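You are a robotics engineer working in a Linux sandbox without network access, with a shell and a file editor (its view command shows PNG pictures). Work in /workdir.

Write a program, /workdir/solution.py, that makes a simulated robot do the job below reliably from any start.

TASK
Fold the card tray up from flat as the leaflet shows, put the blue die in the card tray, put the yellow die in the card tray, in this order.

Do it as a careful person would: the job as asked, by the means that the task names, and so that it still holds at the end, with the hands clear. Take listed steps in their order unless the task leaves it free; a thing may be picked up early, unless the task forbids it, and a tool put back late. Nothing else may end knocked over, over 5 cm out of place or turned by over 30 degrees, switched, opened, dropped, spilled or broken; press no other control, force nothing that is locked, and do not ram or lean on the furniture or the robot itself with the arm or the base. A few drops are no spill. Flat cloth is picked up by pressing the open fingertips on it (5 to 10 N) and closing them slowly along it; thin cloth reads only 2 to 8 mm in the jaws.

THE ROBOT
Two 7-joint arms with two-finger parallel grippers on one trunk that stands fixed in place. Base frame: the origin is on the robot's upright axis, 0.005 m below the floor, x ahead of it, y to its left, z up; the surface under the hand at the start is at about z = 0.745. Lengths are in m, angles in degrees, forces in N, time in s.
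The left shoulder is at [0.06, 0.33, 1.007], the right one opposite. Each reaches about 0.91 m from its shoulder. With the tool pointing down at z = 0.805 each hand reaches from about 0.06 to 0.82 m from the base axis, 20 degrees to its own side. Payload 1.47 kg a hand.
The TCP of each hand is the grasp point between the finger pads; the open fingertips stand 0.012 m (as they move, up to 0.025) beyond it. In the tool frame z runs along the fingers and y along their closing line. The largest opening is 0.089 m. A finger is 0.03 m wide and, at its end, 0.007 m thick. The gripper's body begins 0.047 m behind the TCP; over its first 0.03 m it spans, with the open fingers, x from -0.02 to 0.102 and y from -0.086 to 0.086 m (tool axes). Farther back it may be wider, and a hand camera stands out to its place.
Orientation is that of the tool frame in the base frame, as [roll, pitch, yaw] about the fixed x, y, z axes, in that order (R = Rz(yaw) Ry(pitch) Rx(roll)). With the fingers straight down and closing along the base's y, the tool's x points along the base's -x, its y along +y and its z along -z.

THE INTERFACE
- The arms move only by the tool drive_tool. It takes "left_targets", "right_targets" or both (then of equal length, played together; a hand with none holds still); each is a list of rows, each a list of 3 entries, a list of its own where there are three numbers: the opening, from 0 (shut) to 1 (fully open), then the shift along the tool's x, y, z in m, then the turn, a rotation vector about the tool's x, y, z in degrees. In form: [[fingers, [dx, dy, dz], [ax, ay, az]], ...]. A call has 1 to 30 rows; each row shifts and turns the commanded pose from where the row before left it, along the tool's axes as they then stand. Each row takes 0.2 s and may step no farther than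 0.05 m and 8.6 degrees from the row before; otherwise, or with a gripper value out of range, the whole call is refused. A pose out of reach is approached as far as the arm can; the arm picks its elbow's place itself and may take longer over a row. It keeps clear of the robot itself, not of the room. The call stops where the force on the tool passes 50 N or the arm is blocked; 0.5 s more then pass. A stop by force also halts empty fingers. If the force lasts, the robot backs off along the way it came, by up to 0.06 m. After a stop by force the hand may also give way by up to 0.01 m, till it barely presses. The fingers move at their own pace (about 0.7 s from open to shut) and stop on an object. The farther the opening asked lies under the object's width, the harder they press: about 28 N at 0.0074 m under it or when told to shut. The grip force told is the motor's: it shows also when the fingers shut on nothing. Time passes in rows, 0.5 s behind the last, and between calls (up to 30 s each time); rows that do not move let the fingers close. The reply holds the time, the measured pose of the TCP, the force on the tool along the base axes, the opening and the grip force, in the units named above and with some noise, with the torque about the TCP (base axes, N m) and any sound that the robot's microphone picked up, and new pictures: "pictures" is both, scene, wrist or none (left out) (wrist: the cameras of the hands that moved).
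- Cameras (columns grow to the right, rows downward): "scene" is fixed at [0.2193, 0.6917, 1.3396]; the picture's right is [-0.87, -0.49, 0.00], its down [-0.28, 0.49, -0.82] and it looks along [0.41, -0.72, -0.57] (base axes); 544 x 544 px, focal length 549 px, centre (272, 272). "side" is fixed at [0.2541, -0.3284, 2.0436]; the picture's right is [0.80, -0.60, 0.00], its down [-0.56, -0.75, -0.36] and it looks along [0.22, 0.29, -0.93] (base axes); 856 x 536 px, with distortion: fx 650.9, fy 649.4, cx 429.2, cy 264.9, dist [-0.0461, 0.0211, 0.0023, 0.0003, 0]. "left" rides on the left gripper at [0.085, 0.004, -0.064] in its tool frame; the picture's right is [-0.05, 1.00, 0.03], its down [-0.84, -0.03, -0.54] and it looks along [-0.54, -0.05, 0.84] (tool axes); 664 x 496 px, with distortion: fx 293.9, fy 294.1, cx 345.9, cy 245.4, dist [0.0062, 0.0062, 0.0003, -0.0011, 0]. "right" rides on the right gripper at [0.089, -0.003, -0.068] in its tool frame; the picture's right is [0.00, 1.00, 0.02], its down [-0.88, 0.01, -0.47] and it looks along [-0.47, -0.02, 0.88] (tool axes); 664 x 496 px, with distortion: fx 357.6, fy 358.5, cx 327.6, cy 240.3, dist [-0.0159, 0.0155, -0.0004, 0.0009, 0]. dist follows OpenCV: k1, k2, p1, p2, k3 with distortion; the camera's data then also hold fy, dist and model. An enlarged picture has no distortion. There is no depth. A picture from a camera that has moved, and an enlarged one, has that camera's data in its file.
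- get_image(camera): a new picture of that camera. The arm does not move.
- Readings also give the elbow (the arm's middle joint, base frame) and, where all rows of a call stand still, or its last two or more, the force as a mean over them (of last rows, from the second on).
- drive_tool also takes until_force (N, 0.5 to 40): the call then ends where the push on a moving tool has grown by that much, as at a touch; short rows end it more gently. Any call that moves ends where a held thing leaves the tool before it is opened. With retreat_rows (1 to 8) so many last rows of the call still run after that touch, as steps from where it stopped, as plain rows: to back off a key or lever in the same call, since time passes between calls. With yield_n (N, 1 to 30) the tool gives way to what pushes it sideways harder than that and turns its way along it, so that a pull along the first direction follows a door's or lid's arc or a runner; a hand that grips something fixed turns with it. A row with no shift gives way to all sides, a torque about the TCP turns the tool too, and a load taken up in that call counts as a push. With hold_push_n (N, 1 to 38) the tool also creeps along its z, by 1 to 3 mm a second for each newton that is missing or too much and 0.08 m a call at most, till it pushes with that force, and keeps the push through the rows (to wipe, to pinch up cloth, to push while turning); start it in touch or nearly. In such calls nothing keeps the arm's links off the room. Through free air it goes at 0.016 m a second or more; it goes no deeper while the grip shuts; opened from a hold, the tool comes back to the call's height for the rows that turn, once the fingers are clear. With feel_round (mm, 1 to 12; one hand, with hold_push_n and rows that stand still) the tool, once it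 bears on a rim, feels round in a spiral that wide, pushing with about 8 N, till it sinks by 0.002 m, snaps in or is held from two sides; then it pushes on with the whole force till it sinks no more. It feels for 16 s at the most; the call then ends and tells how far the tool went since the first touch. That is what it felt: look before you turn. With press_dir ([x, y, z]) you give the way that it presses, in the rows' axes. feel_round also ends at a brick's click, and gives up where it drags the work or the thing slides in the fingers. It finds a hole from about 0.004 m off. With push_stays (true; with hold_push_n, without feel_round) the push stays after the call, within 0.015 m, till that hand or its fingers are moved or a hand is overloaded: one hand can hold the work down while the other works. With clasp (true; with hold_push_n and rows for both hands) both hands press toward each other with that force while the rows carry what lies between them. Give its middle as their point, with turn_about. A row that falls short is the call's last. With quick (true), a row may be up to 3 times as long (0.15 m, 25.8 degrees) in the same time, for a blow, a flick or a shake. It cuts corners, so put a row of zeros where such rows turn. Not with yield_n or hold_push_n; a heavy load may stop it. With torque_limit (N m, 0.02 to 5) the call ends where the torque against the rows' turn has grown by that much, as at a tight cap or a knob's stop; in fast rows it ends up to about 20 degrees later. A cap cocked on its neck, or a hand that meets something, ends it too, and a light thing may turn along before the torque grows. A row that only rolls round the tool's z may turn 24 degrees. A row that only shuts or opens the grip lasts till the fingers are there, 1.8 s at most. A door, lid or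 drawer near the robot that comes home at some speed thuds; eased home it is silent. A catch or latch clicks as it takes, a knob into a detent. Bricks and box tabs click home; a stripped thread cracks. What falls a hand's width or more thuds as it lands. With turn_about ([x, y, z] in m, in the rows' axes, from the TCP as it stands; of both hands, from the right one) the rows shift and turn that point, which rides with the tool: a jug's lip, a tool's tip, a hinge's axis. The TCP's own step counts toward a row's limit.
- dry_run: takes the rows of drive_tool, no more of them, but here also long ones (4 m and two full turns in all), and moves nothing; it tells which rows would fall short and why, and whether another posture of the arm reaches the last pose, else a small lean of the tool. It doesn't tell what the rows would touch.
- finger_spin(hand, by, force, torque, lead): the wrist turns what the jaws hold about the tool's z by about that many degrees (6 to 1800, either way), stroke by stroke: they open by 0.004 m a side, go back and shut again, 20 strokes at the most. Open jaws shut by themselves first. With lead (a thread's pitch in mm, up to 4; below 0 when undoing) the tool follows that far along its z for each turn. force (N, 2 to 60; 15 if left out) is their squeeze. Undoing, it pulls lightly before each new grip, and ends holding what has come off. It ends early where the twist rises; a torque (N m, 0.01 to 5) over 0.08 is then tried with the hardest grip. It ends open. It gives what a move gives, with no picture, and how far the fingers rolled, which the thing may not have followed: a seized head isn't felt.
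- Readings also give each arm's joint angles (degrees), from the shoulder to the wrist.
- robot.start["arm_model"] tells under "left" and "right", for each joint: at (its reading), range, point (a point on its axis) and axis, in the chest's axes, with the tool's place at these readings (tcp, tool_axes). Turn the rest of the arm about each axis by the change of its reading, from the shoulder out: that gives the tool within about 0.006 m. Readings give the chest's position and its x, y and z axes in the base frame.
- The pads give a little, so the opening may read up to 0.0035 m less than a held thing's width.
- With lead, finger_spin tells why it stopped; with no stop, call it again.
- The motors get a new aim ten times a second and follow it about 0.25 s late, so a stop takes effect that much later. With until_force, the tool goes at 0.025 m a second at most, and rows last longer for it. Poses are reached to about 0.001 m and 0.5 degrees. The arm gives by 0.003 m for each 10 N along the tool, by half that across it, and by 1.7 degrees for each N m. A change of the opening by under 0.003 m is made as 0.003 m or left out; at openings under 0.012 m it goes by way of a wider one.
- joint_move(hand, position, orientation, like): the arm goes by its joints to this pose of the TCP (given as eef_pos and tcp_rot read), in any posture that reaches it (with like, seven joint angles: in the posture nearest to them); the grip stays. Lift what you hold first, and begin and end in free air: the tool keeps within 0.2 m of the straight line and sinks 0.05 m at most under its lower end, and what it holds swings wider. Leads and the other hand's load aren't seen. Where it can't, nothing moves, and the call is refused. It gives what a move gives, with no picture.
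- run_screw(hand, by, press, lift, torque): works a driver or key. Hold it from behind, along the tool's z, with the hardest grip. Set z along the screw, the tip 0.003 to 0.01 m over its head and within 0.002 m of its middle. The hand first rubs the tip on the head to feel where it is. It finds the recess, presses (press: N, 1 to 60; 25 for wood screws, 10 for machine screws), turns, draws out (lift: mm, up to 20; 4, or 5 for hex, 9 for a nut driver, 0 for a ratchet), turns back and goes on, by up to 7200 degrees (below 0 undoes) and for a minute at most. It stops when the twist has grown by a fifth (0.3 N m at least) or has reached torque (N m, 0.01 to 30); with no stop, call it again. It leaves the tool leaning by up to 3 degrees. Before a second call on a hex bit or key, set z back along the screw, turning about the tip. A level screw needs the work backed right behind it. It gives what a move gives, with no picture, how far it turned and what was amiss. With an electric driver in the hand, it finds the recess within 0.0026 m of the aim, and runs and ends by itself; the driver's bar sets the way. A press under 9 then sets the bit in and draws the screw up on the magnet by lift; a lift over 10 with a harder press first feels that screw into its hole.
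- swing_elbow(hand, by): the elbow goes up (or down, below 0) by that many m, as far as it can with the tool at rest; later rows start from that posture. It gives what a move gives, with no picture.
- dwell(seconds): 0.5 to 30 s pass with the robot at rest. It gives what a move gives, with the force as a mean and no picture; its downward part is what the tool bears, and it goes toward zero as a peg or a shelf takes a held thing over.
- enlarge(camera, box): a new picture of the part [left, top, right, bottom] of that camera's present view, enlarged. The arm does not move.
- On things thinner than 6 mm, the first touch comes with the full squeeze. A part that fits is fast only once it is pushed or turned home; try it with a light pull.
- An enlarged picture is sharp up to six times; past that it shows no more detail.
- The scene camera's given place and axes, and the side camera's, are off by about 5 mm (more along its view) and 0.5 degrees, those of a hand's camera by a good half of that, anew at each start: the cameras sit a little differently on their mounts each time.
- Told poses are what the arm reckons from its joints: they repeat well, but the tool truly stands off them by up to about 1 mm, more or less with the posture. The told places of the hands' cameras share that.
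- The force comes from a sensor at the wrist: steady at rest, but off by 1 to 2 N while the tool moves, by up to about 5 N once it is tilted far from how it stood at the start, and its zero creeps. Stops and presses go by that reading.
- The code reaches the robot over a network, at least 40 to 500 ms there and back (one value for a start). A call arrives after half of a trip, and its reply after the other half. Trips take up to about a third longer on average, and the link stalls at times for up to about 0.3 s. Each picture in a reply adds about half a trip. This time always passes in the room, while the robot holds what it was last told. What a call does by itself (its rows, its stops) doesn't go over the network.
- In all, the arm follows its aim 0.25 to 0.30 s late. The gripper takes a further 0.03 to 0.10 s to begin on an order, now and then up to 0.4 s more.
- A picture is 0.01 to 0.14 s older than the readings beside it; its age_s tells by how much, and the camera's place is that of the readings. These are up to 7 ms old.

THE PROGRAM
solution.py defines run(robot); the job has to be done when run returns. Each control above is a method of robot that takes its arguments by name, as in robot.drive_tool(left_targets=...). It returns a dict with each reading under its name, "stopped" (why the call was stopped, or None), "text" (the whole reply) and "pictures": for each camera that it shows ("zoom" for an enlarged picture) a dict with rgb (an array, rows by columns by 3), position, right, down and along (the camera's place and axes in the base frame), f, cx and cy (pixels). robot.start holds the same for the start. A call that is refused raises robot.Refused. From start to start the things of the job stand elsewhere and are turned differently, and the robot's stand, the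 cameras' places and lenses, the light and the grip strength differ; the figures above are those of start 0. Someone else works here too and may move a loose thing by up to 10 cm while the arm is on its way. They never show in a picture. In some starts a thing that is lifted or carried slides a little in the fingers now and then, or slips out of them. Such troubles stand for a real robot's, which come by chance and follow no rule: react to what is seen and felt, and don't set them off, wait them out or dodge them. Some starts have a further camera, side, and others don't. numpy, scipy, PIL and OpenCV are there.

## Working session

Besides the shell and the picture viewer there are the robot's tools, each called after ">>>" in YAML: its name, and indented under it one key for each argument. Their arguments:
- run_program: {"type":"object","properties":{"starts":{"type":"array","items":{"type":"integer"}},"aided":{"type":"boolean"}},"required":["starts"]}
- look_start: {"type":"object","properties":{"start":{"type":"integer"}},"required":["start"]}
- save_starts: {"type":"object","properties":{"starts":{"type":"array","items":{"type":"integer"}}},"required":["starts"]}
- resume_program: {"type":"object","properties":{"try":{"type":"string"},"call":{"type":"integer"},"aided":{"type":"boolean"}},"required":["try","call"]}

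Start 0 reads:
time_s: 0.0
left_eef_pos: [0.4227, 0.1891, 1.079]
left_tcp_rot: [-180.0, 0.0, 180.0]
left_ft_force: [0.0, 0.0, 0.0]
left_torque: [0.0, 0.0, 0.0]
left_opening: 0.0887
left_grasp_force: 0.0
left_joint angles: [72.7, -24.6, -41.0, 115.7, -16.0, 83.6, -143.8]
left_elbow: [0.067, 0.422, 1.29]
right_eef_pos: [0.4459, -0.1239, 1.0444]
right_tcp_rot: [-180.0, 0.0, 179.9]
right_ft_force: [0.0, 0.0, 0.0]
right_torque: [0.0, 0.0, 0.0]
right_opening: 0.0887
right_grasp_force: 0.1
right_joint angles: [43.0, -8.4, -13.9, 113.0, -2.0, 75.1, -150.1]
right_elbow: [0.0738, -0.334, 1.3041]
chest position: [0.0001, -0.0001, 1.0069]
chest axes: [[1.0, -0.0004, 0.0], [0.0004, 1.0, 0.0], [0.0, 0.0, 1.0]]
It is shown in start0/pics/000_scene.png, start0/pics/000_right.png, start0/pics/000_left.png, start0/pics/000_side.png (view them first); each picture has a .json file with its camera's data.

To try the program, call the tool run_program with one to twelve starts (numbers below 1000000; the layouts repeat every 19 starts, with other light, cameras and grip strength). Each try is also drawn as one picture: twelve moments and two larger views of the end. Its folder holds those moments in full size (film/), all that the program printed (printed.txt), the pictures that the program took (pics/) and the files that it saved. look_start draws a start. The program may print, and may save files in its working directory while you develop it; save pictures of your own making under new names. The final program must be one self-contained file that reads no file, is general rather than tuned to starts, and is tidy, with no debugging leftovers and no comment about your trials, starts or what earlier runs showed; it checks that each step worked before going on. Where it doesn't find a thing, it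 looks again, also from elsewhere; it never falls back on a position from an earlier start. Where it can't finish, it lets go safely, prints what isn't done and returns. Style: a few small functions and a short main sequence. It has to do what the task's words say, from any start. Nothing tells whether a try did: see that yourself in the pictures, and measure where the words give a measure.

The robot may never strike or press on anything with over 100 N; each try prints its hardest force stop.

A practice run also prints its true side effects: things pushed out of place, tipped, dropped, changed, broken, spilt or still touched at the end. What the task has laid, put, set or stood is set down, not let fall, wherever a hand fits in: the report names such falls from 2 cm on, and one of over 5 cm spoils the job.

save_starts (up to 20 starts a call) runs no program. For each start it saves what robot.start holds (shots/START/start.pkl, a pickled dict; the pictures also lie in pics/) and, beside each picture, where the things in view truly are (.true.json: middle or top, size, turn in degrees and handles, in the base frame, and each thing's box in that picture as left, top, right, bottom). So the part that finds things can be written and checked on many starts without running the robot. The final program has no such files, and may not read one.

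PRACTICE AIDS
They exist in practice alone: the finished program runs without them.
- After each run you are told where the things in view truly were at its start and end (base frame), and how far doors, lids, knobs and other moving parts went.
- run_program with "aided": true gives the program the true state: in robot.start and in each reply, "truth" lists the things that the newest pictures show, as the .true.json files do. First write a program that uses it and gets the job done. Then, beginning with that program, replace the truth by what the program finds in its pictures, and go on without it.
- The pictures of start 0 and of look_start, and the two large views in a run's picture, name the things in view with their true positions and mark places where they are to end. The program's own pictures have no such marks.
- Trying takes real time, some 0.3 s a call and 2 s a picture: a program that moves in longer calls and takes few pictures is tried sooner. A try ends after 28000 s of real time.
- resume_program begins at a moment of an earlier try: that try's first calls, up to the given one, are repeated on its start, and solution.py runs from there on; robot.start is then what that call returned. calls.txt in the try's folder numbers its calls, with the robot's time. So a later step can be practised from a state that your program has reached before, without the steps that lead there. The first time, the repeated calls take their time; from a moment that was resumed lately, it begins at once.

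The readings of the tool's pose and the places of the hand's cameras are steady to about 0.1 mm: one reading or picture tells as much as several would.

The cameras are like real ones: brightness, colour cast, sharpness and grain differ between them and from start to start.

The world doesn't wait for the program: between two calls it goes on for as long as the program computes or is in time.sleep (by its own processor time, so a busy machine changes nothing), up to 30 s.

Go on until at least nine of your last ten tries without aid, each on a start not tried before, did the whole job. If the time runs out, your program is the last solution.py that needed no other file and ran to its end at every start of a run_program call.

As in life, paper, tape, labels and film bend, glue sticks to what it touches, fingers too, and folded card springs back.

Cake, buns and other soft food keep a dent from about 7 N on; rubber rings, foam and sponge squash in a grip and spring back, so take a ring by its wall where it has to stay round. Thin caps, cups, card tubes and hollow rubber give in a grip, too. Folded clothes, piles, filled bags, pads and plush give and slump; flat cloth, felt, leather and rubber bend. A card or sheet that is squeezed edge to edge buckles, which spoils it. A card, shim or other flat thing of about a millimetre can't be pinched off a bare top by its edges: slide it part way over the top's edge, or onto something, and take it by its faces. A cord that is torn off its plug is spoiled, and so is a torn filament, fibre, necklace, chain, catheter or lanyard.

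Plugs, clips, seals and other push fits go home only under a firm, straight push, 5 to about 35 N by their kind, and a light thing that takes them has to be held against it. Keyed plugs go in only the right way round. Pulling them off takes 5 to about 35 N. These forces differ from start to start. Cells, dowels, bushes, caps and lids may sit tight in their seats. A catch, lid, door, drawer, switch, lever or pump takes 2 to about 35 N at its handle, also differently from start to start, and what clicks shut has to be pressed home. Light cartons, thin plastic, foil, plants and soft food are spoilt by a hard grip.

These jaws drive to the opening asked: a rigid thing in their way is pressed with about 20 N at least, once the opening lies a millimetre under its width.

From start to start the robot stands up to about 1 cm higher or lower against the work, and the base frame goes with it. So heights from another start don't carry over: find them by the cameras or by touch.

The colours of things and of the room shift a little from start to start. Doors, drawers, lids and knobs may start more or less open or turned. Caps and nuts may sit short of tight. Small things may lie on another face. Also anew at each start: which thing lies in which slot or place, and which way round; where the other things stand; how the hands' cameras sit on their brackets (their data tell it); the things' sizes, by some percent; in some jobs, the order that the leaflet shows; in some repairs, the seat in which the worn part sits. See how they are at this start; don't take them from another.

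```bash
cd /workdir; ls -laR . | head -50; cat start0/pics/*.json; nproc; python3 -V
```

```text
.:
total 16
drwxr-xr-x  4 agent agent 4096 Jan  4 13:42 .
drwxr-xr-x 22 root  root  4096 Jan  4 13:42 ..
drwxr-xr-x  2 agent agent 4096 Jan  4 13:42 pics
drwxr-xr-x  3 agent agent 4096 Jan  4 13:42 start0

./pics:
total 8
drwxr-xr-x 2 agent agent 4096 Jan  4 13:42 .
drwxr-xr-x 4 agent agent 4096 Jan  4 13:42 ..

./start0:
total 12
drwxr-xr-x 3 agent agent 4096 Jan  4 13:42 .
drwxr-xr-x 4 agent agent 4096 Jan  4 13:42 ..
drwxr-xr-x 2 agent agent 4096 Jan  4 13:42 pics

./start0/pics:
total 1952
drwxr-xr-x 2 agent agent   4096 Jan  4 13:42 .
drwxr-xr-x 3 agent agent   4096 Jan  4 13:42 ..
-rw-r--r-- 1 agent agent    278 Jan  1  1970 000_left.json
-rw-r--r-- 1 agent agent 421205 Jan  1  1970 000_left.png
-rw-r--r-- 1 agent agent    278 Jan  1  1970 000_right.json
-rw-r--r-- 1 agent agent 430547 Jan  1  1970 000_right.png
-rw-r--r-- 1 agent agent    199 Jan  1  1970 000_scene.json
-rw-r--r-- 1 agent agent 490117 Jan  1  1970 000_scene.png
-rw-r--r-- 1 agent agent    273 Jan  1  1970 000_side.json
-rw-r--r-- 1 agent agent 624556 Jan  1  1970 000_side.png
{"position": [0.3369, 0.1936, 1.1427], "right": [0.0542, 0.9982, -0.0283], "down": [0.8388, -0.0301, 0.5436], "along": [0.5418, -0.0532, -0.8388], "f": 293.9, "cx": 345.9, "cy": 245.4, "fy": 294.1, "dist": [0.0062, 0.0062, 0.0003, -0.0011, 0], "model": "radial", "age_s": 0.036}{"position": [0.3558, -0.1258, 1.113], "right": [0.0076, 0.9997, -0.0216], "down": [0.8852, 0.0034, 0.4653], "along": [0.4653, -0.0226, -0.8849], "f": 357.6, "cx": 327.6, "cy": 240.3, "fy": 358.5, "dist": [-0.0159, 0.0155, -0.0004, 0.0009, 0], "model": "radial", "age_s": 0.044}{"position": [0.2193, 0.6917, 1.3396], "right": [-0.8705, -0.4922, 0.0], "down":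 [-0.2787, 0.4929, -0.8243], "along": [0.4057, -0.7175, -0.5662], "f": 549.3, "cx": 272.0, "cy": 272.0, "age_s": 0.046}{"position": [0.2541, -0.3284, 2.0436], "right": [0.8015, -0.598, 0.0], "down": [-0.5579, -0.7478, -0.36], "along": [0.2153, 0.2885, -0.933], "f": 650.9, "cx": 429.2, "cy": 264.9, "fy": 649.4, "dist": [-0.0461, 0.0211, 0.0023, 0.0003, 0], "model": "radial", "age_s": 0.042}2
Python 3.13.15
```

View /workdir/start0/pics/000_scene.png

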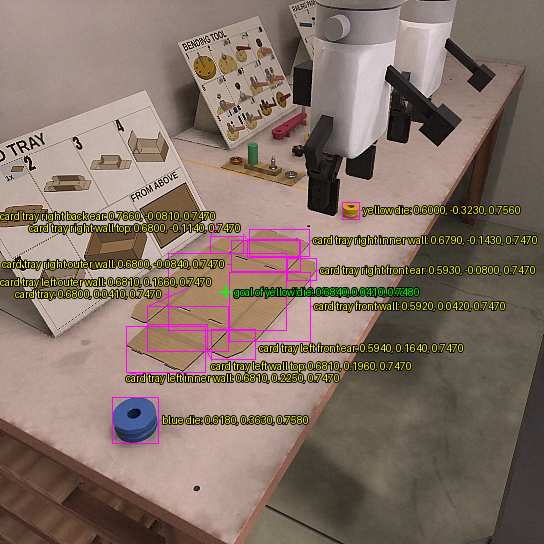

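View /workdir/start0/pics/000_right.png

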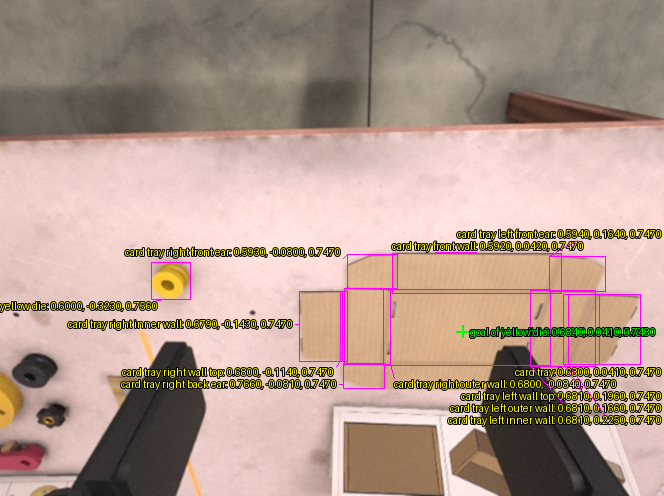

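View /workdir/start0/pics/000_left.png

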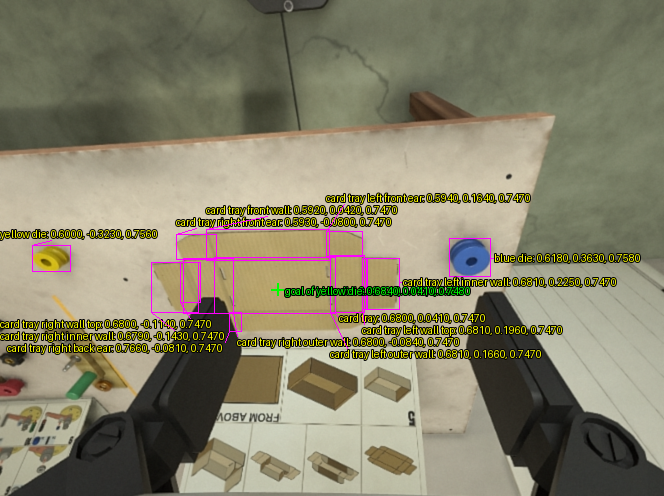

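View /workdir/start0/pics/000_side.png

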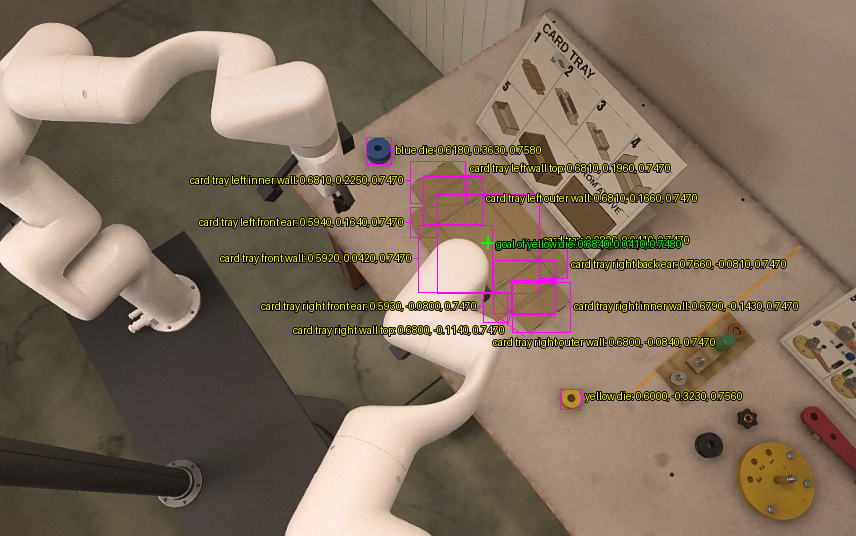

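>>> save_starts:
  starts: [0,1,2,3,4,5,6,7,8,9,10,11,12,13,14,15,16,17,18]

```text
shots/0: start.pkl, pics/000_scene.true.json, pics/000_right.true.json, pics/000_left.true.json, pics/000_side.true.json
shots/1: start.pkl, pics/000_scene.true.json, pics/000_right.true.json, pics/000_left.true.json, pics/000_side.true.json
shots/2: start.pkl, pics/000_scene.true.json, pics/000_right.true.json, pics/000_left.true.json, pics/000_side.true.json
shots/3: start.pkl, pics/000_scene.true.json, pics/000_right.true.json, pics/000_left.true.json, pics/000_side.true.json
shots/4: start.pkl, pics/000_scene.true.json, pics/000_right.true.json, pics/000_left.true.json, pics/000_side.true.json
shots/5: start.pkl, pics/000_scene.true.json, pics/000_right.true.json, pics/000_left.true.json, pics/000_side.true.json
shots/6: start.pkl, pics/000_scene.true.json, pics/000_right.true.json, pics/000_left.true.json, pics/000_side.true.json
shots/7: start.pkl, pics/000_scene.true.json, pics/000_right.true.json, pics/000_left.true.json, pics/000_side.true.json
shots/8: start.pkl, pics/000_scene.true.json, pics/000_right.true.json, pics/000_left.true.json, pics/000_side.true.json
shots/9: start.pkl, pics/000_scene.true.json, pics/000_right.true.json, pics/000_left.true.json, pics/000_side.true.json
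shots/10: start.pkl, pics/000_scene.true.json, pics/000_right.true.json, pics/000_left.true.json, pics/000_side.true.json
shots/11: start.pkl, pics/000_scene.true.json, pics/000_right.true.json, pics/000_left.true.json, pics/000_side.true.json
shots/12: start.pkl, pics/000_scene.true.json, pics/000_right.true.json, pics/000_left.true.json, pics/000_side.true.json
shots/13: start.pkl, pics/000_scene.true.json, pics/000_right.true.json, pics/000_left.true.json, pics/000_side.true.json
shots/14: start.pkl, pics/000_scene.true.json, pics/000_right.true.json, pics/000_left.true.json, pics/000_side.true.json
shots/15: start.pkl, pics/000_scene.true.json, pics/000_right.true.json, pics/000_left.true.json, pics/000_side.true.json
shots/16: start.pkl, pics/000_scene.true.json, pics/000_right.true.json, pics/000_left.true.json, pics/000_side.true.json
shots/17: start.pkl, pics/000_scene.true.json, pics/000_right.true.json, pics/000_left.true.json, pics/000_side.true.json
shots/18: start.pkl, pics/000_scene.true.json, pics/000_right.true.json, pics/000_left.true.json, pics/000_side.true.json
```

```bash
cd /workdir; ls shots/0 shots/0/pics; python3 -c "
import json
d=json.load(open('shots/0/pics/000_side.true.json'))
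print(json.dumps(d)[:6000])
import pickle
s=pickle.load(open('shots/0/start.pkl','rb'))
for k,v in s.items():
    if k!='pictures': print(k, v)
for k,v in s['pictures'].items(): print(k,{a:(b if a!='rgb' else b.shape) for a,b in v.items()})
"
```

```text
shots/0:
pics
start.pkl

shots/0/pics:
000_left.json
000_left.png
000_left.true.json
000_right.json
000_right.png
000_right.true.json
000_scene.json
000_scene.png
000_scene.true.json
000_side.json
000_side.png
000_side.true.json
{"time_s": 0.0, "things": [{"name": "card tray", "centre": [0.68, 0.041, 0.747], "size": [0.196, 0.123, 0.003], "yaw": -90.0, "tilt": 0, "foot_top_z": [0.745, 0.748], "box": [437, 194, 539, 293]}, {"name": "blue die", "centre": [0.618, 0.363, 0.758], "size": [0.056, 0.056, 0.026], "yaw": -1.0, "tilt": 0, "foot_top_z": [0.745, 0.771], "box": [366, 137, 391, 164]}, {"name": "card tray inside", "top": [0.684, 0.041, 0.748], "size": [0.152, 0.096], "yaw": -90.0}, {"name": "yellow die", "centre": [0.6, -0.323, 0.756], "size": [0.037, 0.037, 0.022], "yaw": -162.0, "tilt": 0, "foot_top_z": [0.745, 0.768], "box": [560, 389, 581, 409]}, {"name": "card tray right front ear", "centre": [0.593, -0.08, 0.747], "handles": [[0.597, -0.103, 0.747]], "moves": "turns", "axis": [-1.0, 0.01, 0.0], "pivot": [0.591, -0.053, 0.747], "now": 0.0, "shut_open": [90.0, 0.0], "box": [483, 292, 507, 322]}, {"name": "card tray front wall", "centre": [0.592, 0.042, 0.747], "moves": "turns", "axis": [0.01, 1.0, 0.0], "pivot": [0.619, 0.042, 0.747], "now": 0.0, "shut_open": [90.0, 0.0], "box": [418, 225, 492, 292]}, {"name": "card tray left front ear", "centre": [0.594, 0.164, 0.747], "handles": [[0.598, 0.186, 0.747]], "moves": "turns", "axis": [1.0, -0.01, 0.0], "pivot": [0.592, 0.137, 0.747], "now": 0.0, "shut_open": [90.0, 0.0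], "box": [410, 207, 437, 237]}, {"name": "card tray right wall top", "centre": [0.68, -0.114, 0.747], "moves": "turns", "axis": [-1.0, 0.01, 0.0], "pivot": [0.68, -0.11, 0.747], "now": 0.0, "shut_open": [90.0, 0.0], "box": [511, 280, 555, 314]}, {"name": "card tray right inner wall", "centre": [0.679, -0.143, 0.747], "handles": [[0.679, -0.161, 0.747]], "moves": "turns", "axis": [-1.0, 0.01, 0.0], "pivot": [0.68, -0.117, 0.747], "now": 0.0, "shut_open": [90.0, 0.0], "box": [512, 282, 570, 332]}, {"name": "card tray right outer wall", "centre": [0.68, -0.084, 0.747], "moves": "turns", "axis": [-1.0, 0.01, 0.0], "pivot": [0.68, -0.057, 0.747], "now": 0.0, "shut_open": [90.0, 0.0], "box": [493, 260, 555, 313]}, {"name": "card tray left wall top", "centre": [0.681, 0.196, 0.747], "moves": "turns", "axis": [1.0, -0.01, 0.0], "pivot": [0.681, 0.193, 0.747], "now": 0.0, "shut_open": [90.0, 0.0], "box": [423, 175, 466, 205]}, {"name": "card tray left outer wall", "centre": [0.681, 0.166, 0.747], "moves": "turns", "axis": [1.0, -0.01, 0.0], "pivot": [0.681, 0.14, 0.747], "now": 0.0, "shut_open": [90.0, 0.0], "box": [423, 176, 482, 224]}, {"name": "card tray left inner wall", "centre": [0.681, 0.225, 0.747], "handles": [[0.682, 0.244, 0.747]], "moves": "turns", "axis": [1.0, -0.01, 0.0], "pivot": [0.681, 0.199, 0.747], "now": 0.0, "shut_open": [90.0, 0.0], "box": [410, 161, 465, 203]}, {"name": "card tray right back ear", "centre": [0.766, -0.081, 0.747], "handles": [[0.762, -0.104, 0.747]], "moves": "turns", "axis": [-1.0, 0.01, 0.0], "pivot": [0.769, -0.054, 0.747], "now": 0.0, "shut_open": [90.0, 0.0], "box": [539, 246, 567, 278]}]}
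stopped None
text time_s: 0.0
left_eef_pos: [0.4227, 0.1891, 1.079]
left_tcp_rot: [-180.0, 0.0, 180.0]
left_ft_force: [0.0, 0.0, 0.0]
left_torque: [0.0, 0.0, 0.0]
left_opening: 0.0887
left_grasp_force: 0.0
left_joint angles: [72.7, -24.6, -41.0, 115.7, -16.0, 83.6, -143.8]
left_elbow: [0.067, 0.422, 1.29]
right_eef_pos: [0.4459, -0.1239, 1.0444]
right_tcp_rot: [-180.0, 0.0, 179.9]
right_ft_force: [0.0, 0.0, 0.0]
right_torque: [0.0, 0.0, 0.0]
right_opening: 0.0887
right_grasp_force: 0.1
right_joint angles: [43.0, -8.4, -13.9, 113.0, -2.0, 75.1, -150.1]
right_elbow: [0.0738, -0.334, 1.3041]
chest position: [0.0001, -0.0001, 1.0069]
chest axes: [[1.0, -0.0004, 0.0], [0.0004, 1.0, 0.0], [0.0, 0.0, 1.0]]
time_s 0.0
left_eef_pos [0.4227, 0.1891, 1.079]
left_tcp_rot [-180.0, 0.0, 180.0]
left_ft_force [0.0, 0.0, 0.0]
left_torque [0.0, 0.0, 0.0]
left_opening 0.0887
left_grasp_force 0.0
left_joint angles [72.7, -24.6, -41.0, 115.7, -16.0, 83.6, -143.8]
left_elbow [0.067, 0.422, 1.29]
right_eef_pos [0.4459, -0.1239, 1.0444]
right_tcp_rot [-180.0, 0.0, 179.9]
right_ft_force [0.0, 0.0, 0.0]
right_torque [0.0, 0.0, 0.0]
right_opening 0.0887
right_grasp_force 0.1
right_joint angles [43.0, -8.4, -13.9, 113.0, -2.0, 75.1, -150.1]
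right_elbow [0.0738, -0.334, 1.3041]
chest position [0.0001, -0.0001, 1.0069]
chest axes [[1.0, -0.0004, 0.0], [0.0004, 1.0, 0.0], [0.0, 0.0, 1.0]]
arm_model {'left': {'at': [72.66, -24.64, -41.04, 115.74, -15.96, 83.59, -143.83], 'range': [[-175.0, 175.0], [-116.0, 118.0], [-175.0, 175.0], [-3.0, 181.0], [-175.0, 175.0], [-95.0, 178.0], [-175.0, 175.0]], 'point': [[0.06, 0.33, 0.0], [0.06, 0.33, 0.0], [0.0236, 0.4466, 0.2663], [0.0672, 0.4225, 0.2828], [0.3614, 0.2341, 0.3187], [0.3614, 0.2341, 0.3187], [0.4228, 0.1893, 0.2217]], 'axis': [[0.0, 0.0, -1.0], [0.9546, 0.298, 0.0], [0.1242, -0.398, -0.909], [0.5421, 0.7945, -0.2738], [-0.8026, 0.586, 0.1115], [0.5897, 0.8077, -0.0005], [0.0002, 0.0005, 1.0]], 'slides': [False, False, False, False, False, False, False], 'tcp': [0.4227, 0.1892, 0.0719], 'tool_axes': [[-1.0, -0.0007, 0.0002], [-0.0007, 1.0, -0.0005], [-0.0002, -0.0005, -1.0]]}, 'right': {'at': [43.04, -8.36, -13.88, 113.01, -2.03, 75.09, -150.06], 'range': [[-175.0, 175.0], [-116.0, 118.0], [-175.0, 175.0], [-3.0, 181.0], [-175.0, 175.0], [-95.0, 178.0], [-175.0, 175.0]], 'point': [[0.06, -0.33, 0.0], [0.06, -0.33, 0.0], [0.0289, -0.3591, 0.2899], [0.0743, -0.3338, 0.2973], [0.3801, -0.1617, 0.2842], [0.3801, -0.1617, 0.2842], [0.4461, -0.1238, 0.1872]], 'axis': [[0.0, 0.0, 1.0], [-0.6826, 0.7308, 0.0], [-0.1062, -0.0992, 0.9894], [-0.4891, 0.8715, 0.0349], [0.8384, 0.4808, -0.2568], [-0.4974, 0.8675, 0.0006], [0.0001, 0.0008, -1.0]], 'slides': [False, False, False, False, False, False, False], 'tcp': [0.4461, -0.1237, 0.0374], 'tool_axes': [[-1.0, 0.002, -0.0001], [0.002, 1.0, 0.0008], [0.0001, 0.0008, -1.0]]}}
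scene {'position': array([0.2193, 0.6917, 1.3396]), 'right': array([-0.8705, -0.4922,  0.    ]), 'down': array([-0.2787,  0.4929, -0.8243]), 'along': array([ 0.4057, -0.7175, -0.5662]), 'f': 549.3, 'cx': 272.0, 'cy': 272.0, 'age_s': 0.046, 'rgb': (544, 544, 3)}
right {'position': array([ 0.3558, -0.1258,  1.113 ]), 'right': array([ 0.0076,  0.9997, -0.0216]), 'down': array([0.8852, 0.0034, 0.4653]), 'along': array([ 0.4653, -0.0226, -0.8849]), 'f': 357.6, 'cx': 327.6, 'cy': 240.3, 'fy': 358.5, 'dist': array([-0.0159,  0.0155, -0.0004,  0.0009,  0.    ]), 'model': 'radial', 'age_s': 0.044, 'rgb': (496, 664, 3)}
left {'position': array([0.3369, 0.1936, 1.1427]), 'right': array([ 0.0542,  0.9982, -0.0283]), 'down': array([ 0.8388, -0.0301,  0.5436]), 'along': array([ 0.5418, -0.0532, -0.8388]), 'f': 293.9, 'cx': 345.9, 'cy': 245.4, 'fy': 294.1, 'dist': array([ 0.0062,  0.0062,  0.0003, -0.0011,  0.    ]), 'model': 'radial', 'age_s': 0.036, 'rgb': (496, 664, 3)}
side {'position': array([ 0.2541, -0.3284,  2.0436]), 'right': array([ 0.8015, -0.598 ,  0.    ]), 'down': array([-0.5579, -0.7478, -0.36  ]), 'along': array([ 0.2153,  0.2885, -0.933 ]), 'f': 650.9, 'cx': 429.2, 'cy': 264.9, 'fy': 649.4, 'dist': array([-0.0461,  0.0211,  0.0023,  0.0003,  0.    ]), 'model': 'radial', 'age_s': 0.042, 'rgb': (536, 856, 3)}
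```

```bash
cd /workdir; cat > tr.py <<'E'
import json,glob,pickle
def truth(s):
    T={}
    for f in glob.glob(f'shots/{s}/pics/*.true.json'):
        for t in json.load(open(f))['things']: T[t['name']]=t
    return T
def start(s): return pickle.load(open(f'shots/{s}/start.pkl','rb'))
E
python3 -c "
from tr import *
import numpy as np
for s in range(19):
    T=truth(s); S=start(s)
    t=T['card tray']
    def d(a,b):
        try: return round(float(np.linalg.norm(np.array(T['card tray '+a]['pivot'])-T['card tray '+b]['pivot'])),4)
        except: return None
    print(s,t['centre'],t['size'],t['yaw'],t['foot_top_z'],'H',d('left outer wall','left wall top'),d('right outer wall','right wall top'),'top',d('left inner wall','left wall top'),d('right inner wall','right wall top'),'L',d('left outer wall','right outer wall'),'W',d('front wall','back wall'))
    for n in ('blue die','yellow die'):
        t=T.get(n)
        if t: print('    ',n,t['centre'],t['size'],t['tilt'])
    print('    ',S['left_eef_pos'],S['right_eef_pos'],list(S['pictures']),S['chest position'],[n for n in T if 'tray' not in n and 'die' not in n])
for n,t in truth(0).items(): print(t)
"
python3 -c "
from tr import *
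import numpy as np,cv2
for cam in ['scene','side','left','right']:
  for k in range(2):
    ims=[start(s)['pictures'][cam]['rgb'] for s in range(1+9*k,10+9*k)]
    h,w=ims[0].shape[:2]
    ims=[cv2.resize(i,(w,h)) for i in ims]
    m=np.vstack([np.hstack(ims[i*3:i*3+3]) for i in range(3)])
    cv2.imwrite(f'pics/m_{cam}{k}.png',m[...,::-1])
"
```

```text
0 [0.68, 0.041, 0.747] [0.196, 0.123, 0.003] -90.0 [0.745, 0.748] H 0.053 0.053 top 0.006 0.007 L 0.197 W None
     blue die [0.618, 0.363, 0.758] [0.056, 0.056, 0.026] 0
     yellow die [0.6, -0.323, 0.756] [0.037, 0.037, 0.022] 0
     [0.4227, 0.1891, 1.079] [0.4459, -0.1239, 1.0444] ['scene', 'right', 'left', 'side'] [0.0001, -0.0001, 1.0069] []
1 [0.403, 0.064, 0.735] [0.196, 0.123, 0.003] -53.0 [0.733, 0.736] H 0.0528 0.0528 top 0.0072 0.0072 L 0.1962 W 0.122
     blue die [0.377, 0.324, 0.745] [0.052, 0.052, 0.022] 0
     yellow die [0.493, -0.298, 0.745] [0.039, 0.039, 0.022] 0
     [0.415, 0.2029, 1.0771] [0.3792, -0.0987, 1.0606] ['scene', 'right', 'left', 'side'] [-0.0001, -0.0001, 1.007] []
2 [0.43, -0.056, 0.736] [0.196, 0.123, 0.003] -79.0 [0.735, 0.738] H 0.0532 0.053 top 0.0071 0.0073 L 0.1965 W 0.1232
     blue die [0.403, 0.184, 0.746] [0.056, 0.056, 0.022] 0
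     yellow die [0.468, -0.42, 0.746] [0.042, 0.042, 0.022] 0
     [0.4587, 0.0628, 0.9692] [0.447, -0.2924, 0.9744] ['scene', 'right', 'left', 'side'] [-0.0001, 0.0001, 1.007] []
3 [0.494, 0.032, 0.738] [0.196, 0.123, 0.003] -88.0 [0.736, 0.739] H 0.053 0.053 top 0.007 0.0071 L 0.1961 W 0.1231
     blue die [0.572, 0.286, 0.749] [0.051, 0.051, 0.025] 0
     yellow die [0.551, -0.357, 0.747] [0.042, 0.042, 0.022] 0
     [0.4735, 0.2475, 0.9924] [0.4256, -0.1818, 1.0157] ['scene', 'right', 'left', 'side'] [0.0, 0.0, 1.0072] []
4 [0.471, 0.018, 0.745] [0.196, 0.123, 0.003] -109.0 [0.743, 0.746] H 0.0528 0.0538 top 0.0073 0.0063 L 0.1961 W None
     blue die [0.458, 0.279, 0.755] [0.054, 0.054, 0.024] 0
     yellow die [0.562, -0.293, 0.755] [0.04, 0.04, 0.022] 0
     [0.4358, 0.1539, 1.0137] [0.4601, -0.221, 1.0069] ['scene', 'right', 'left', 'side'] [-0.0002, 0.0001, 1.0072] ['thick washer']
5 [0.592, -0.093, 0.748] [0.196, 0.123, 0.003] -65.0 [0.747, 0.75] H None 0.0528 top None 0.0067 L 0.1969 W None
     blue die [0.589, 0.297, 0.759] [0.058, 0.058, 0.025] 0
     yellow die [0.539, -0.302, 0.758] [0.039, 0.039, 0.023] 0
     [0.47, 0.6437, 1.022] [0.3916, -0.2458, 1.0737] ['scene', 'right', 'left', 'side'] [-0.0002, -0.0001, 1.0071] []
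6 [0.471, 0.099, 0.75] [0.196, 0.123, 0.003] -95.0 [0.748, 0.751] H 0.0532 0.0532 top 0.0061 0.007 L 0.1967 W 0.1224
     blue die [0.482, 0.347, 0.761] [0.052, 0.052, 0.026] 0
     yellow die [0.46, -0.281, 0.761] [0.042, 0.042, 0.025] 0
     [0.4247, 0.2655, 1.0062] [0.4472, -0.1173, 0.985] ['scene', 'right', 'left', 'side'] [-0.0002, -0.0002, 1.0071] []
7 [0.489, -0.09, 0.74] [0.196, 0.123, 0.003] -117.0 [0.739, 0.742] H 0.0528 0.0537 top 0.0076 0.0067 L 0.1963 W None
     blue die [0.479, 0.282, 0.751] [0.052, 0.052, 0.024] 0
     yellow die [0.454, -0.325, 0.75] [0.038, 0.038, 0.023] 0
     [0.4421, 0.1374, 1.0526] [0.435, -0.3096, 1.0095] ['scene', 'right', 'left', 'side'] [0.0001, -0.0, 1.007] ['thick washer', 'roller pin']
8 [0.474, 0.059, 0.735] [0.196, 0.123, 0.003] 66.0 [0.734, 0.737] H 0.0537 0.0537 top 0.0063 0.0063 L 0.1961 W 0.1227
     blue die [0.424, 0.283, 0.745] [0.056, 0.056, 0.022] 0
     yellow die [0.482, -0.273, 0.746] [0.041, 0.041, 0.026] 0
     [0.4223, 0.1889, 1.0195] [0.4475, -0.1179, 0.9965] ['scene', 'right', 'left', 'side'] [0.0001, -0.0, 1.007] []
9 [0.494, 0.073, 0.736] [0.196, 0.123, 0.003] -120.0 [0.734, 0.737] H 0.0528 0.0528 top 0.0067 0.0072 L 0.1966 W 0.1232
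     blue die [0.429, 0.334, 0.747] [0.056, 0.056, 0.024] 0
     yellow die [0.526, -0.301, 0.747] [0.038, 0.038, 0.025] 0
     [0.4226, 0.1888, 1.0521] [0.4463, -0.1231, 1.0289] ['scene', 'right', 'left', 'side'] [0.0, 0.0002, 1.007] []
10 [0.524, -0.076, 0.741] [0.196, 0.123, 0.003] 77.0 [0.739, 0.742] H 0.0532 0.0524 top 0.0063 0.0071 L 0.1968 W 0.123
     blue die [0.446, 0.294, 0.751] [0.054, 0.054, 0.024] 0
     yellow die [0.55, -0.367, 0.751] [0.039, 0.039, 0.024] 0
     [0.4367, 0.1535, 1.0344] [0.4225, -0.2709, 1.0462] ['scene', 'right', 'left', 'side'] [0.0001, -0.0001, 1.0072] []
11 [0.471, 0.021, 0.732] [0.196, 0.123, 0.003] -85.0 [0.731, 0.734] H 0.0522 0.0532 top 0.007 0.0071 L 0.1967 W 0.1224
     blue die [0.525, 0.319, 0.743] [0.058, 0.058, 0.024] 0
     yellow die [0.472, -0.291, 0.743] [0.042, 0.042, 0.025] 0
     [0.4344, 0.1592, 1.027] [0.4176, -0.1998, 1.0531] ['scene', 'right', 'left', 'side'] [0.0001, 0.0002, 1.0071] []
12 [0.632, -0.058, 0.732] [0.196, 0.123, 0.003] -82.0 [0.73, 0.733] H None 0.0535 top None 0.0061 L None W 0.1232
     blue die [0.562, 0.32, 0.743] [0.05, 0.05, 0.026] 0
     yellow die [0.595, -0.29, 0.742] [0.041, 0.041, 0.023] 0
     [0.4347, 0.1583, 1.0489] [0.5908, -0.2744, 0.981] ['scene', 'right', 'left', 'side'] [-0.0001, -0.0, 1.007] ['thick washer', 'roller pin', 'bar stop', 'pin holder']
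13 [0.387, 0.001, 0.734] [0.196, 0.123, 0.003] -46.0 [0.733, 0.736] H 0.0523 0.053 top 0.0071 0.0071 L 0.1966 W 0.1231
     blue die [0.354, 0.245, 0.746] [0.056, 0.056, 0.026] 0
     yellow die [0.4, -0.372, 0.745] [0.037, 0.037, 0.023] 0
     [0.431, 0.168, 1.0317] [0.428, -0.1748, 1.0349] ['scene', 'right', 'left', 'side'] [0.0001, 0.0001, 1.0071] []
14 [0.648, 0.002, 0.745] [0.196, 0.123, 0.003] -88.0 [0.744, 0.747] H None 0.053 top None 0.007 L None W 0.123
     blue die [0.6, 0.364, 0.756] [0.052, 0.052, 0.024] 0
     yellow die [0.634, -0.266, 0.755] [0.041, 0.041, 0.023] 0
     [0.3439, 0.6124, 0.9826] [0.4438, -0.1324, 1.059] ['scene', 'right', 'left', 'side'] [-0.0002, 0.0001, 1.0071] []
15 [0.435, -0.036, 0.736] [0.196, 0.123, 0.003] -76.0 [0.735, 0.738] H 0.0536 0.0526 top 0.0063 0.0071 L 0.1962 W 0.1227
     blue die [0.469, 0.235, 0.746] [0.053, 0.053, 0.023] 0
     yellow die [0.518, -0.326, 0.746] [0.042, 0.042, 0.024] 0
     [0.4423, 0.1374, 1.0236] [0.4459, -0.2349, 1.0056] ['scene', 'right', 'left', 'side'] [0.0, 0.0, 1.007] []
16 [0.634, -0.039, 0.736] [0.196, 0.123, 0.003] -70.0 [0.735, 0.738] H None 0.0531 top None 0.0063 L None W 0.123
     blue die [0.71, 0.342, 0.747] [0.052, 0.052, 0.025] 0
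     yellow die [0.638, -0.297, 0.746] [0.039, 0.039, 0.022] 0
     [0.4452, 0.6736, 1.0133] [0.5588, -0.3012, 0.9955] ['scene', 'right', 'left', 'side'] [-0.0001, -0.0001, 1.0071] ['thick washer', 'roller pin', 'bar stop', 'pin holder']
17 [0.526, -0.057, 0.735] [0.196, 0.123, 0.003] -56.0 [0.734, 0.737] H 0.0527 0.0535 top 0.0072 0.0064 L 0.1961 W 0.1234
     blue die [0.453, 0.305, 0.745] [0.053, 0.053, 0.022] 0
     yellow die [0.567, -0.299, 0.746] [0.042, 0.042, 0.024] 0
     [0.3727, 0.1186, 1.0677] [0.483, -0.1999, 0.9944] ['scene', 'right', 'left', 'side'] [0.0001, 0.0001, 1.0072] []
18 [0.421, -0.037, 0.74] [0.196, 0.123, 0.003] 74.0 [0.739, 0.742] H 0.0529 0.0519 top 0.0063 0.0073 L 0.1975 W 0.1228
     blue die [0.414, 0.205, 0.751] [0.055, 0.055, 0.024] 0
     yellow die [0.457, -0.357, 0.75] [0.043, 0.043, 0.023] 0
     [0.4302, 0.17, 1.0407] [0.455, -0.2053, 0.9897] ['scene', 'right', 'left', 'side'] [-0.0001, -0.0001, 1.0071] []
{'name': 'card tray', 'centre': [0.68, 0.041, 0.747], 'size': [0.196, 0.123, 0.003], 'yaw': -90.0, 'tilt': 0, 'foot_top_z': [0.745, 0.748], 'box': [214, 257, 335, 313]}
{'name': 'blue die', 'centre': [0.618, 0.363, 0.758], 'size': [0.056, 0.056, 0.026], 'yaw': -1.0, 'tilt': 0, 'foot_top_z': [0.745, 0.771], 'box': [449, 238, 490, 276]}
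{'name': 'card tray inside', 'top': [0.684, 0.041, 0.748], 'size': [0.152, 0.096], 'yaw': -90.0}
{'name': 'yellow die', 'centre': [0.6, -0.323, 0.756], 'size': [0.037, 0.037, 0.022], 'yaw': -162.0, 'tilt': 0, 'foot_top_z': [0.745, 0.768], 'box': [32, 245, 70, 271]}
{'name': 'card tray right front ear', 'centre': [0.593, -0.08, 0.747], 'handles': [[0.597, -0.103, 0.747]], 'moves': 'turns', 'axis': [-1.0, 0.01, 0.0], 'pivot': [0.591, -0.053, 0.747], 'now': 0.0, 'shut_open': [90.0, 0.0], 'box': [176, 234, 216, 259]}
{'name': 'card tray front wall', 'centre': [0.592, 0.042, 0.747], 'moves': 'turns', 'axis': [0.01, 1.0, 0.0], 'pivot': [0.619, 0.042, 0.747], 'now': 0.0, 'shut_open': [90.0, 0.0], 'box': [206, 229, 329, 260]}
{'name': 'card tray left front ear', 'centre': [0.594, 0.164, 0.747], 'handles': [[0.598, 0.186, 0.747]], 'moves': 'turns', 'axis': [1.0, -0.01, 0.0], 'pivot': [0.592, 0.137, 0.747], 'now': 0.0, 'shut_open': [90.0, 0.0], 'box': [326, 231, 362, 256]}
{'name': 'card tray right wall top', 'centre': [0.68, -0.114, 0.747], 'moves': 'turns', 'axis': [-1.0, 0.01, 0.0], 'pivot': [0.68, -0.11, 0.747], 'now': 0.0, 'shut_open': [90.0, 0.0], 'box': [180, 262, 200, 302]}
{'name': 'card tray right inner wall', 'centre': [0.679, -0.143, 0.747], 'handles': [[0.679, -0.161, 0.747]], 'moves': 'turns', 'axis': [-1.0, 0.01, 0.0], 'pivot': [0.68, -0.117, 0.747], 'now': 0.0, 'shut_open': [90.0, 0.0], 'box': [151, 262, 198, 312]}
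{'name': 'card tray right outer wall', 'centre': [0.68, -0.084, 0.747], 'moves': 'turns', 'axis': [-1.0, 0.01, 0.0], 'pivot': [0.68, -0.057, 0.747], 'now': 0.0, 'shut_open': [90.0, 0.0], 'box': [183, 258, 233, 313]}
{'name': 'card tray left wall top', 'centre': [0.681, 0.196, 0.747], 'moves': 'turns', 'axis': [1.0, -0.01, 0.0], 'pivot': [0.681, 0.193, 0.747], 'now': 0.0, 'shut_open': [90.0, 0.0], 'box': [362, 258, 367, 309]}
{'name': 'card tray left outer wall', 'centre': [0.681, 0.166, 0.747], 'moves': 'turns', 'axis': [1.0, -0.01, 0.0], 'pivot': [0.681, 0.14, 0.747], 'now': 0.0, 'shut_open': [90.0, 0.0], 'box': [330, 255, 364, 312]}
{'name': 'card tray left inner wall', 'centre': [0.681, 0.225, 0.747], 'handles': [[0.682, 0.244, 0.747]], 'moves': 'turns', 'axis': [1.0, -0.01, 0.0], 'pivot': [0.681, 0.199, 0.747], 'now': 0.0, 'shut_open': [90.0, 0.0], 'box': [366, 258, 399, 309]}
{'name': 'card tray right back ear', 'centre': [0.766, -0.081, 0.747], 'handles': [[0.762, -0.104, 0.747]], 'moves': 'turns', 'axis': [-1.0, 0.01, 0.0], 'pivot': [0.769, -0.054, 0.747], 'now': 0.0, 'shut_open': [90.0, 0.0], 'box': [229, 312, 241, 331]}
```

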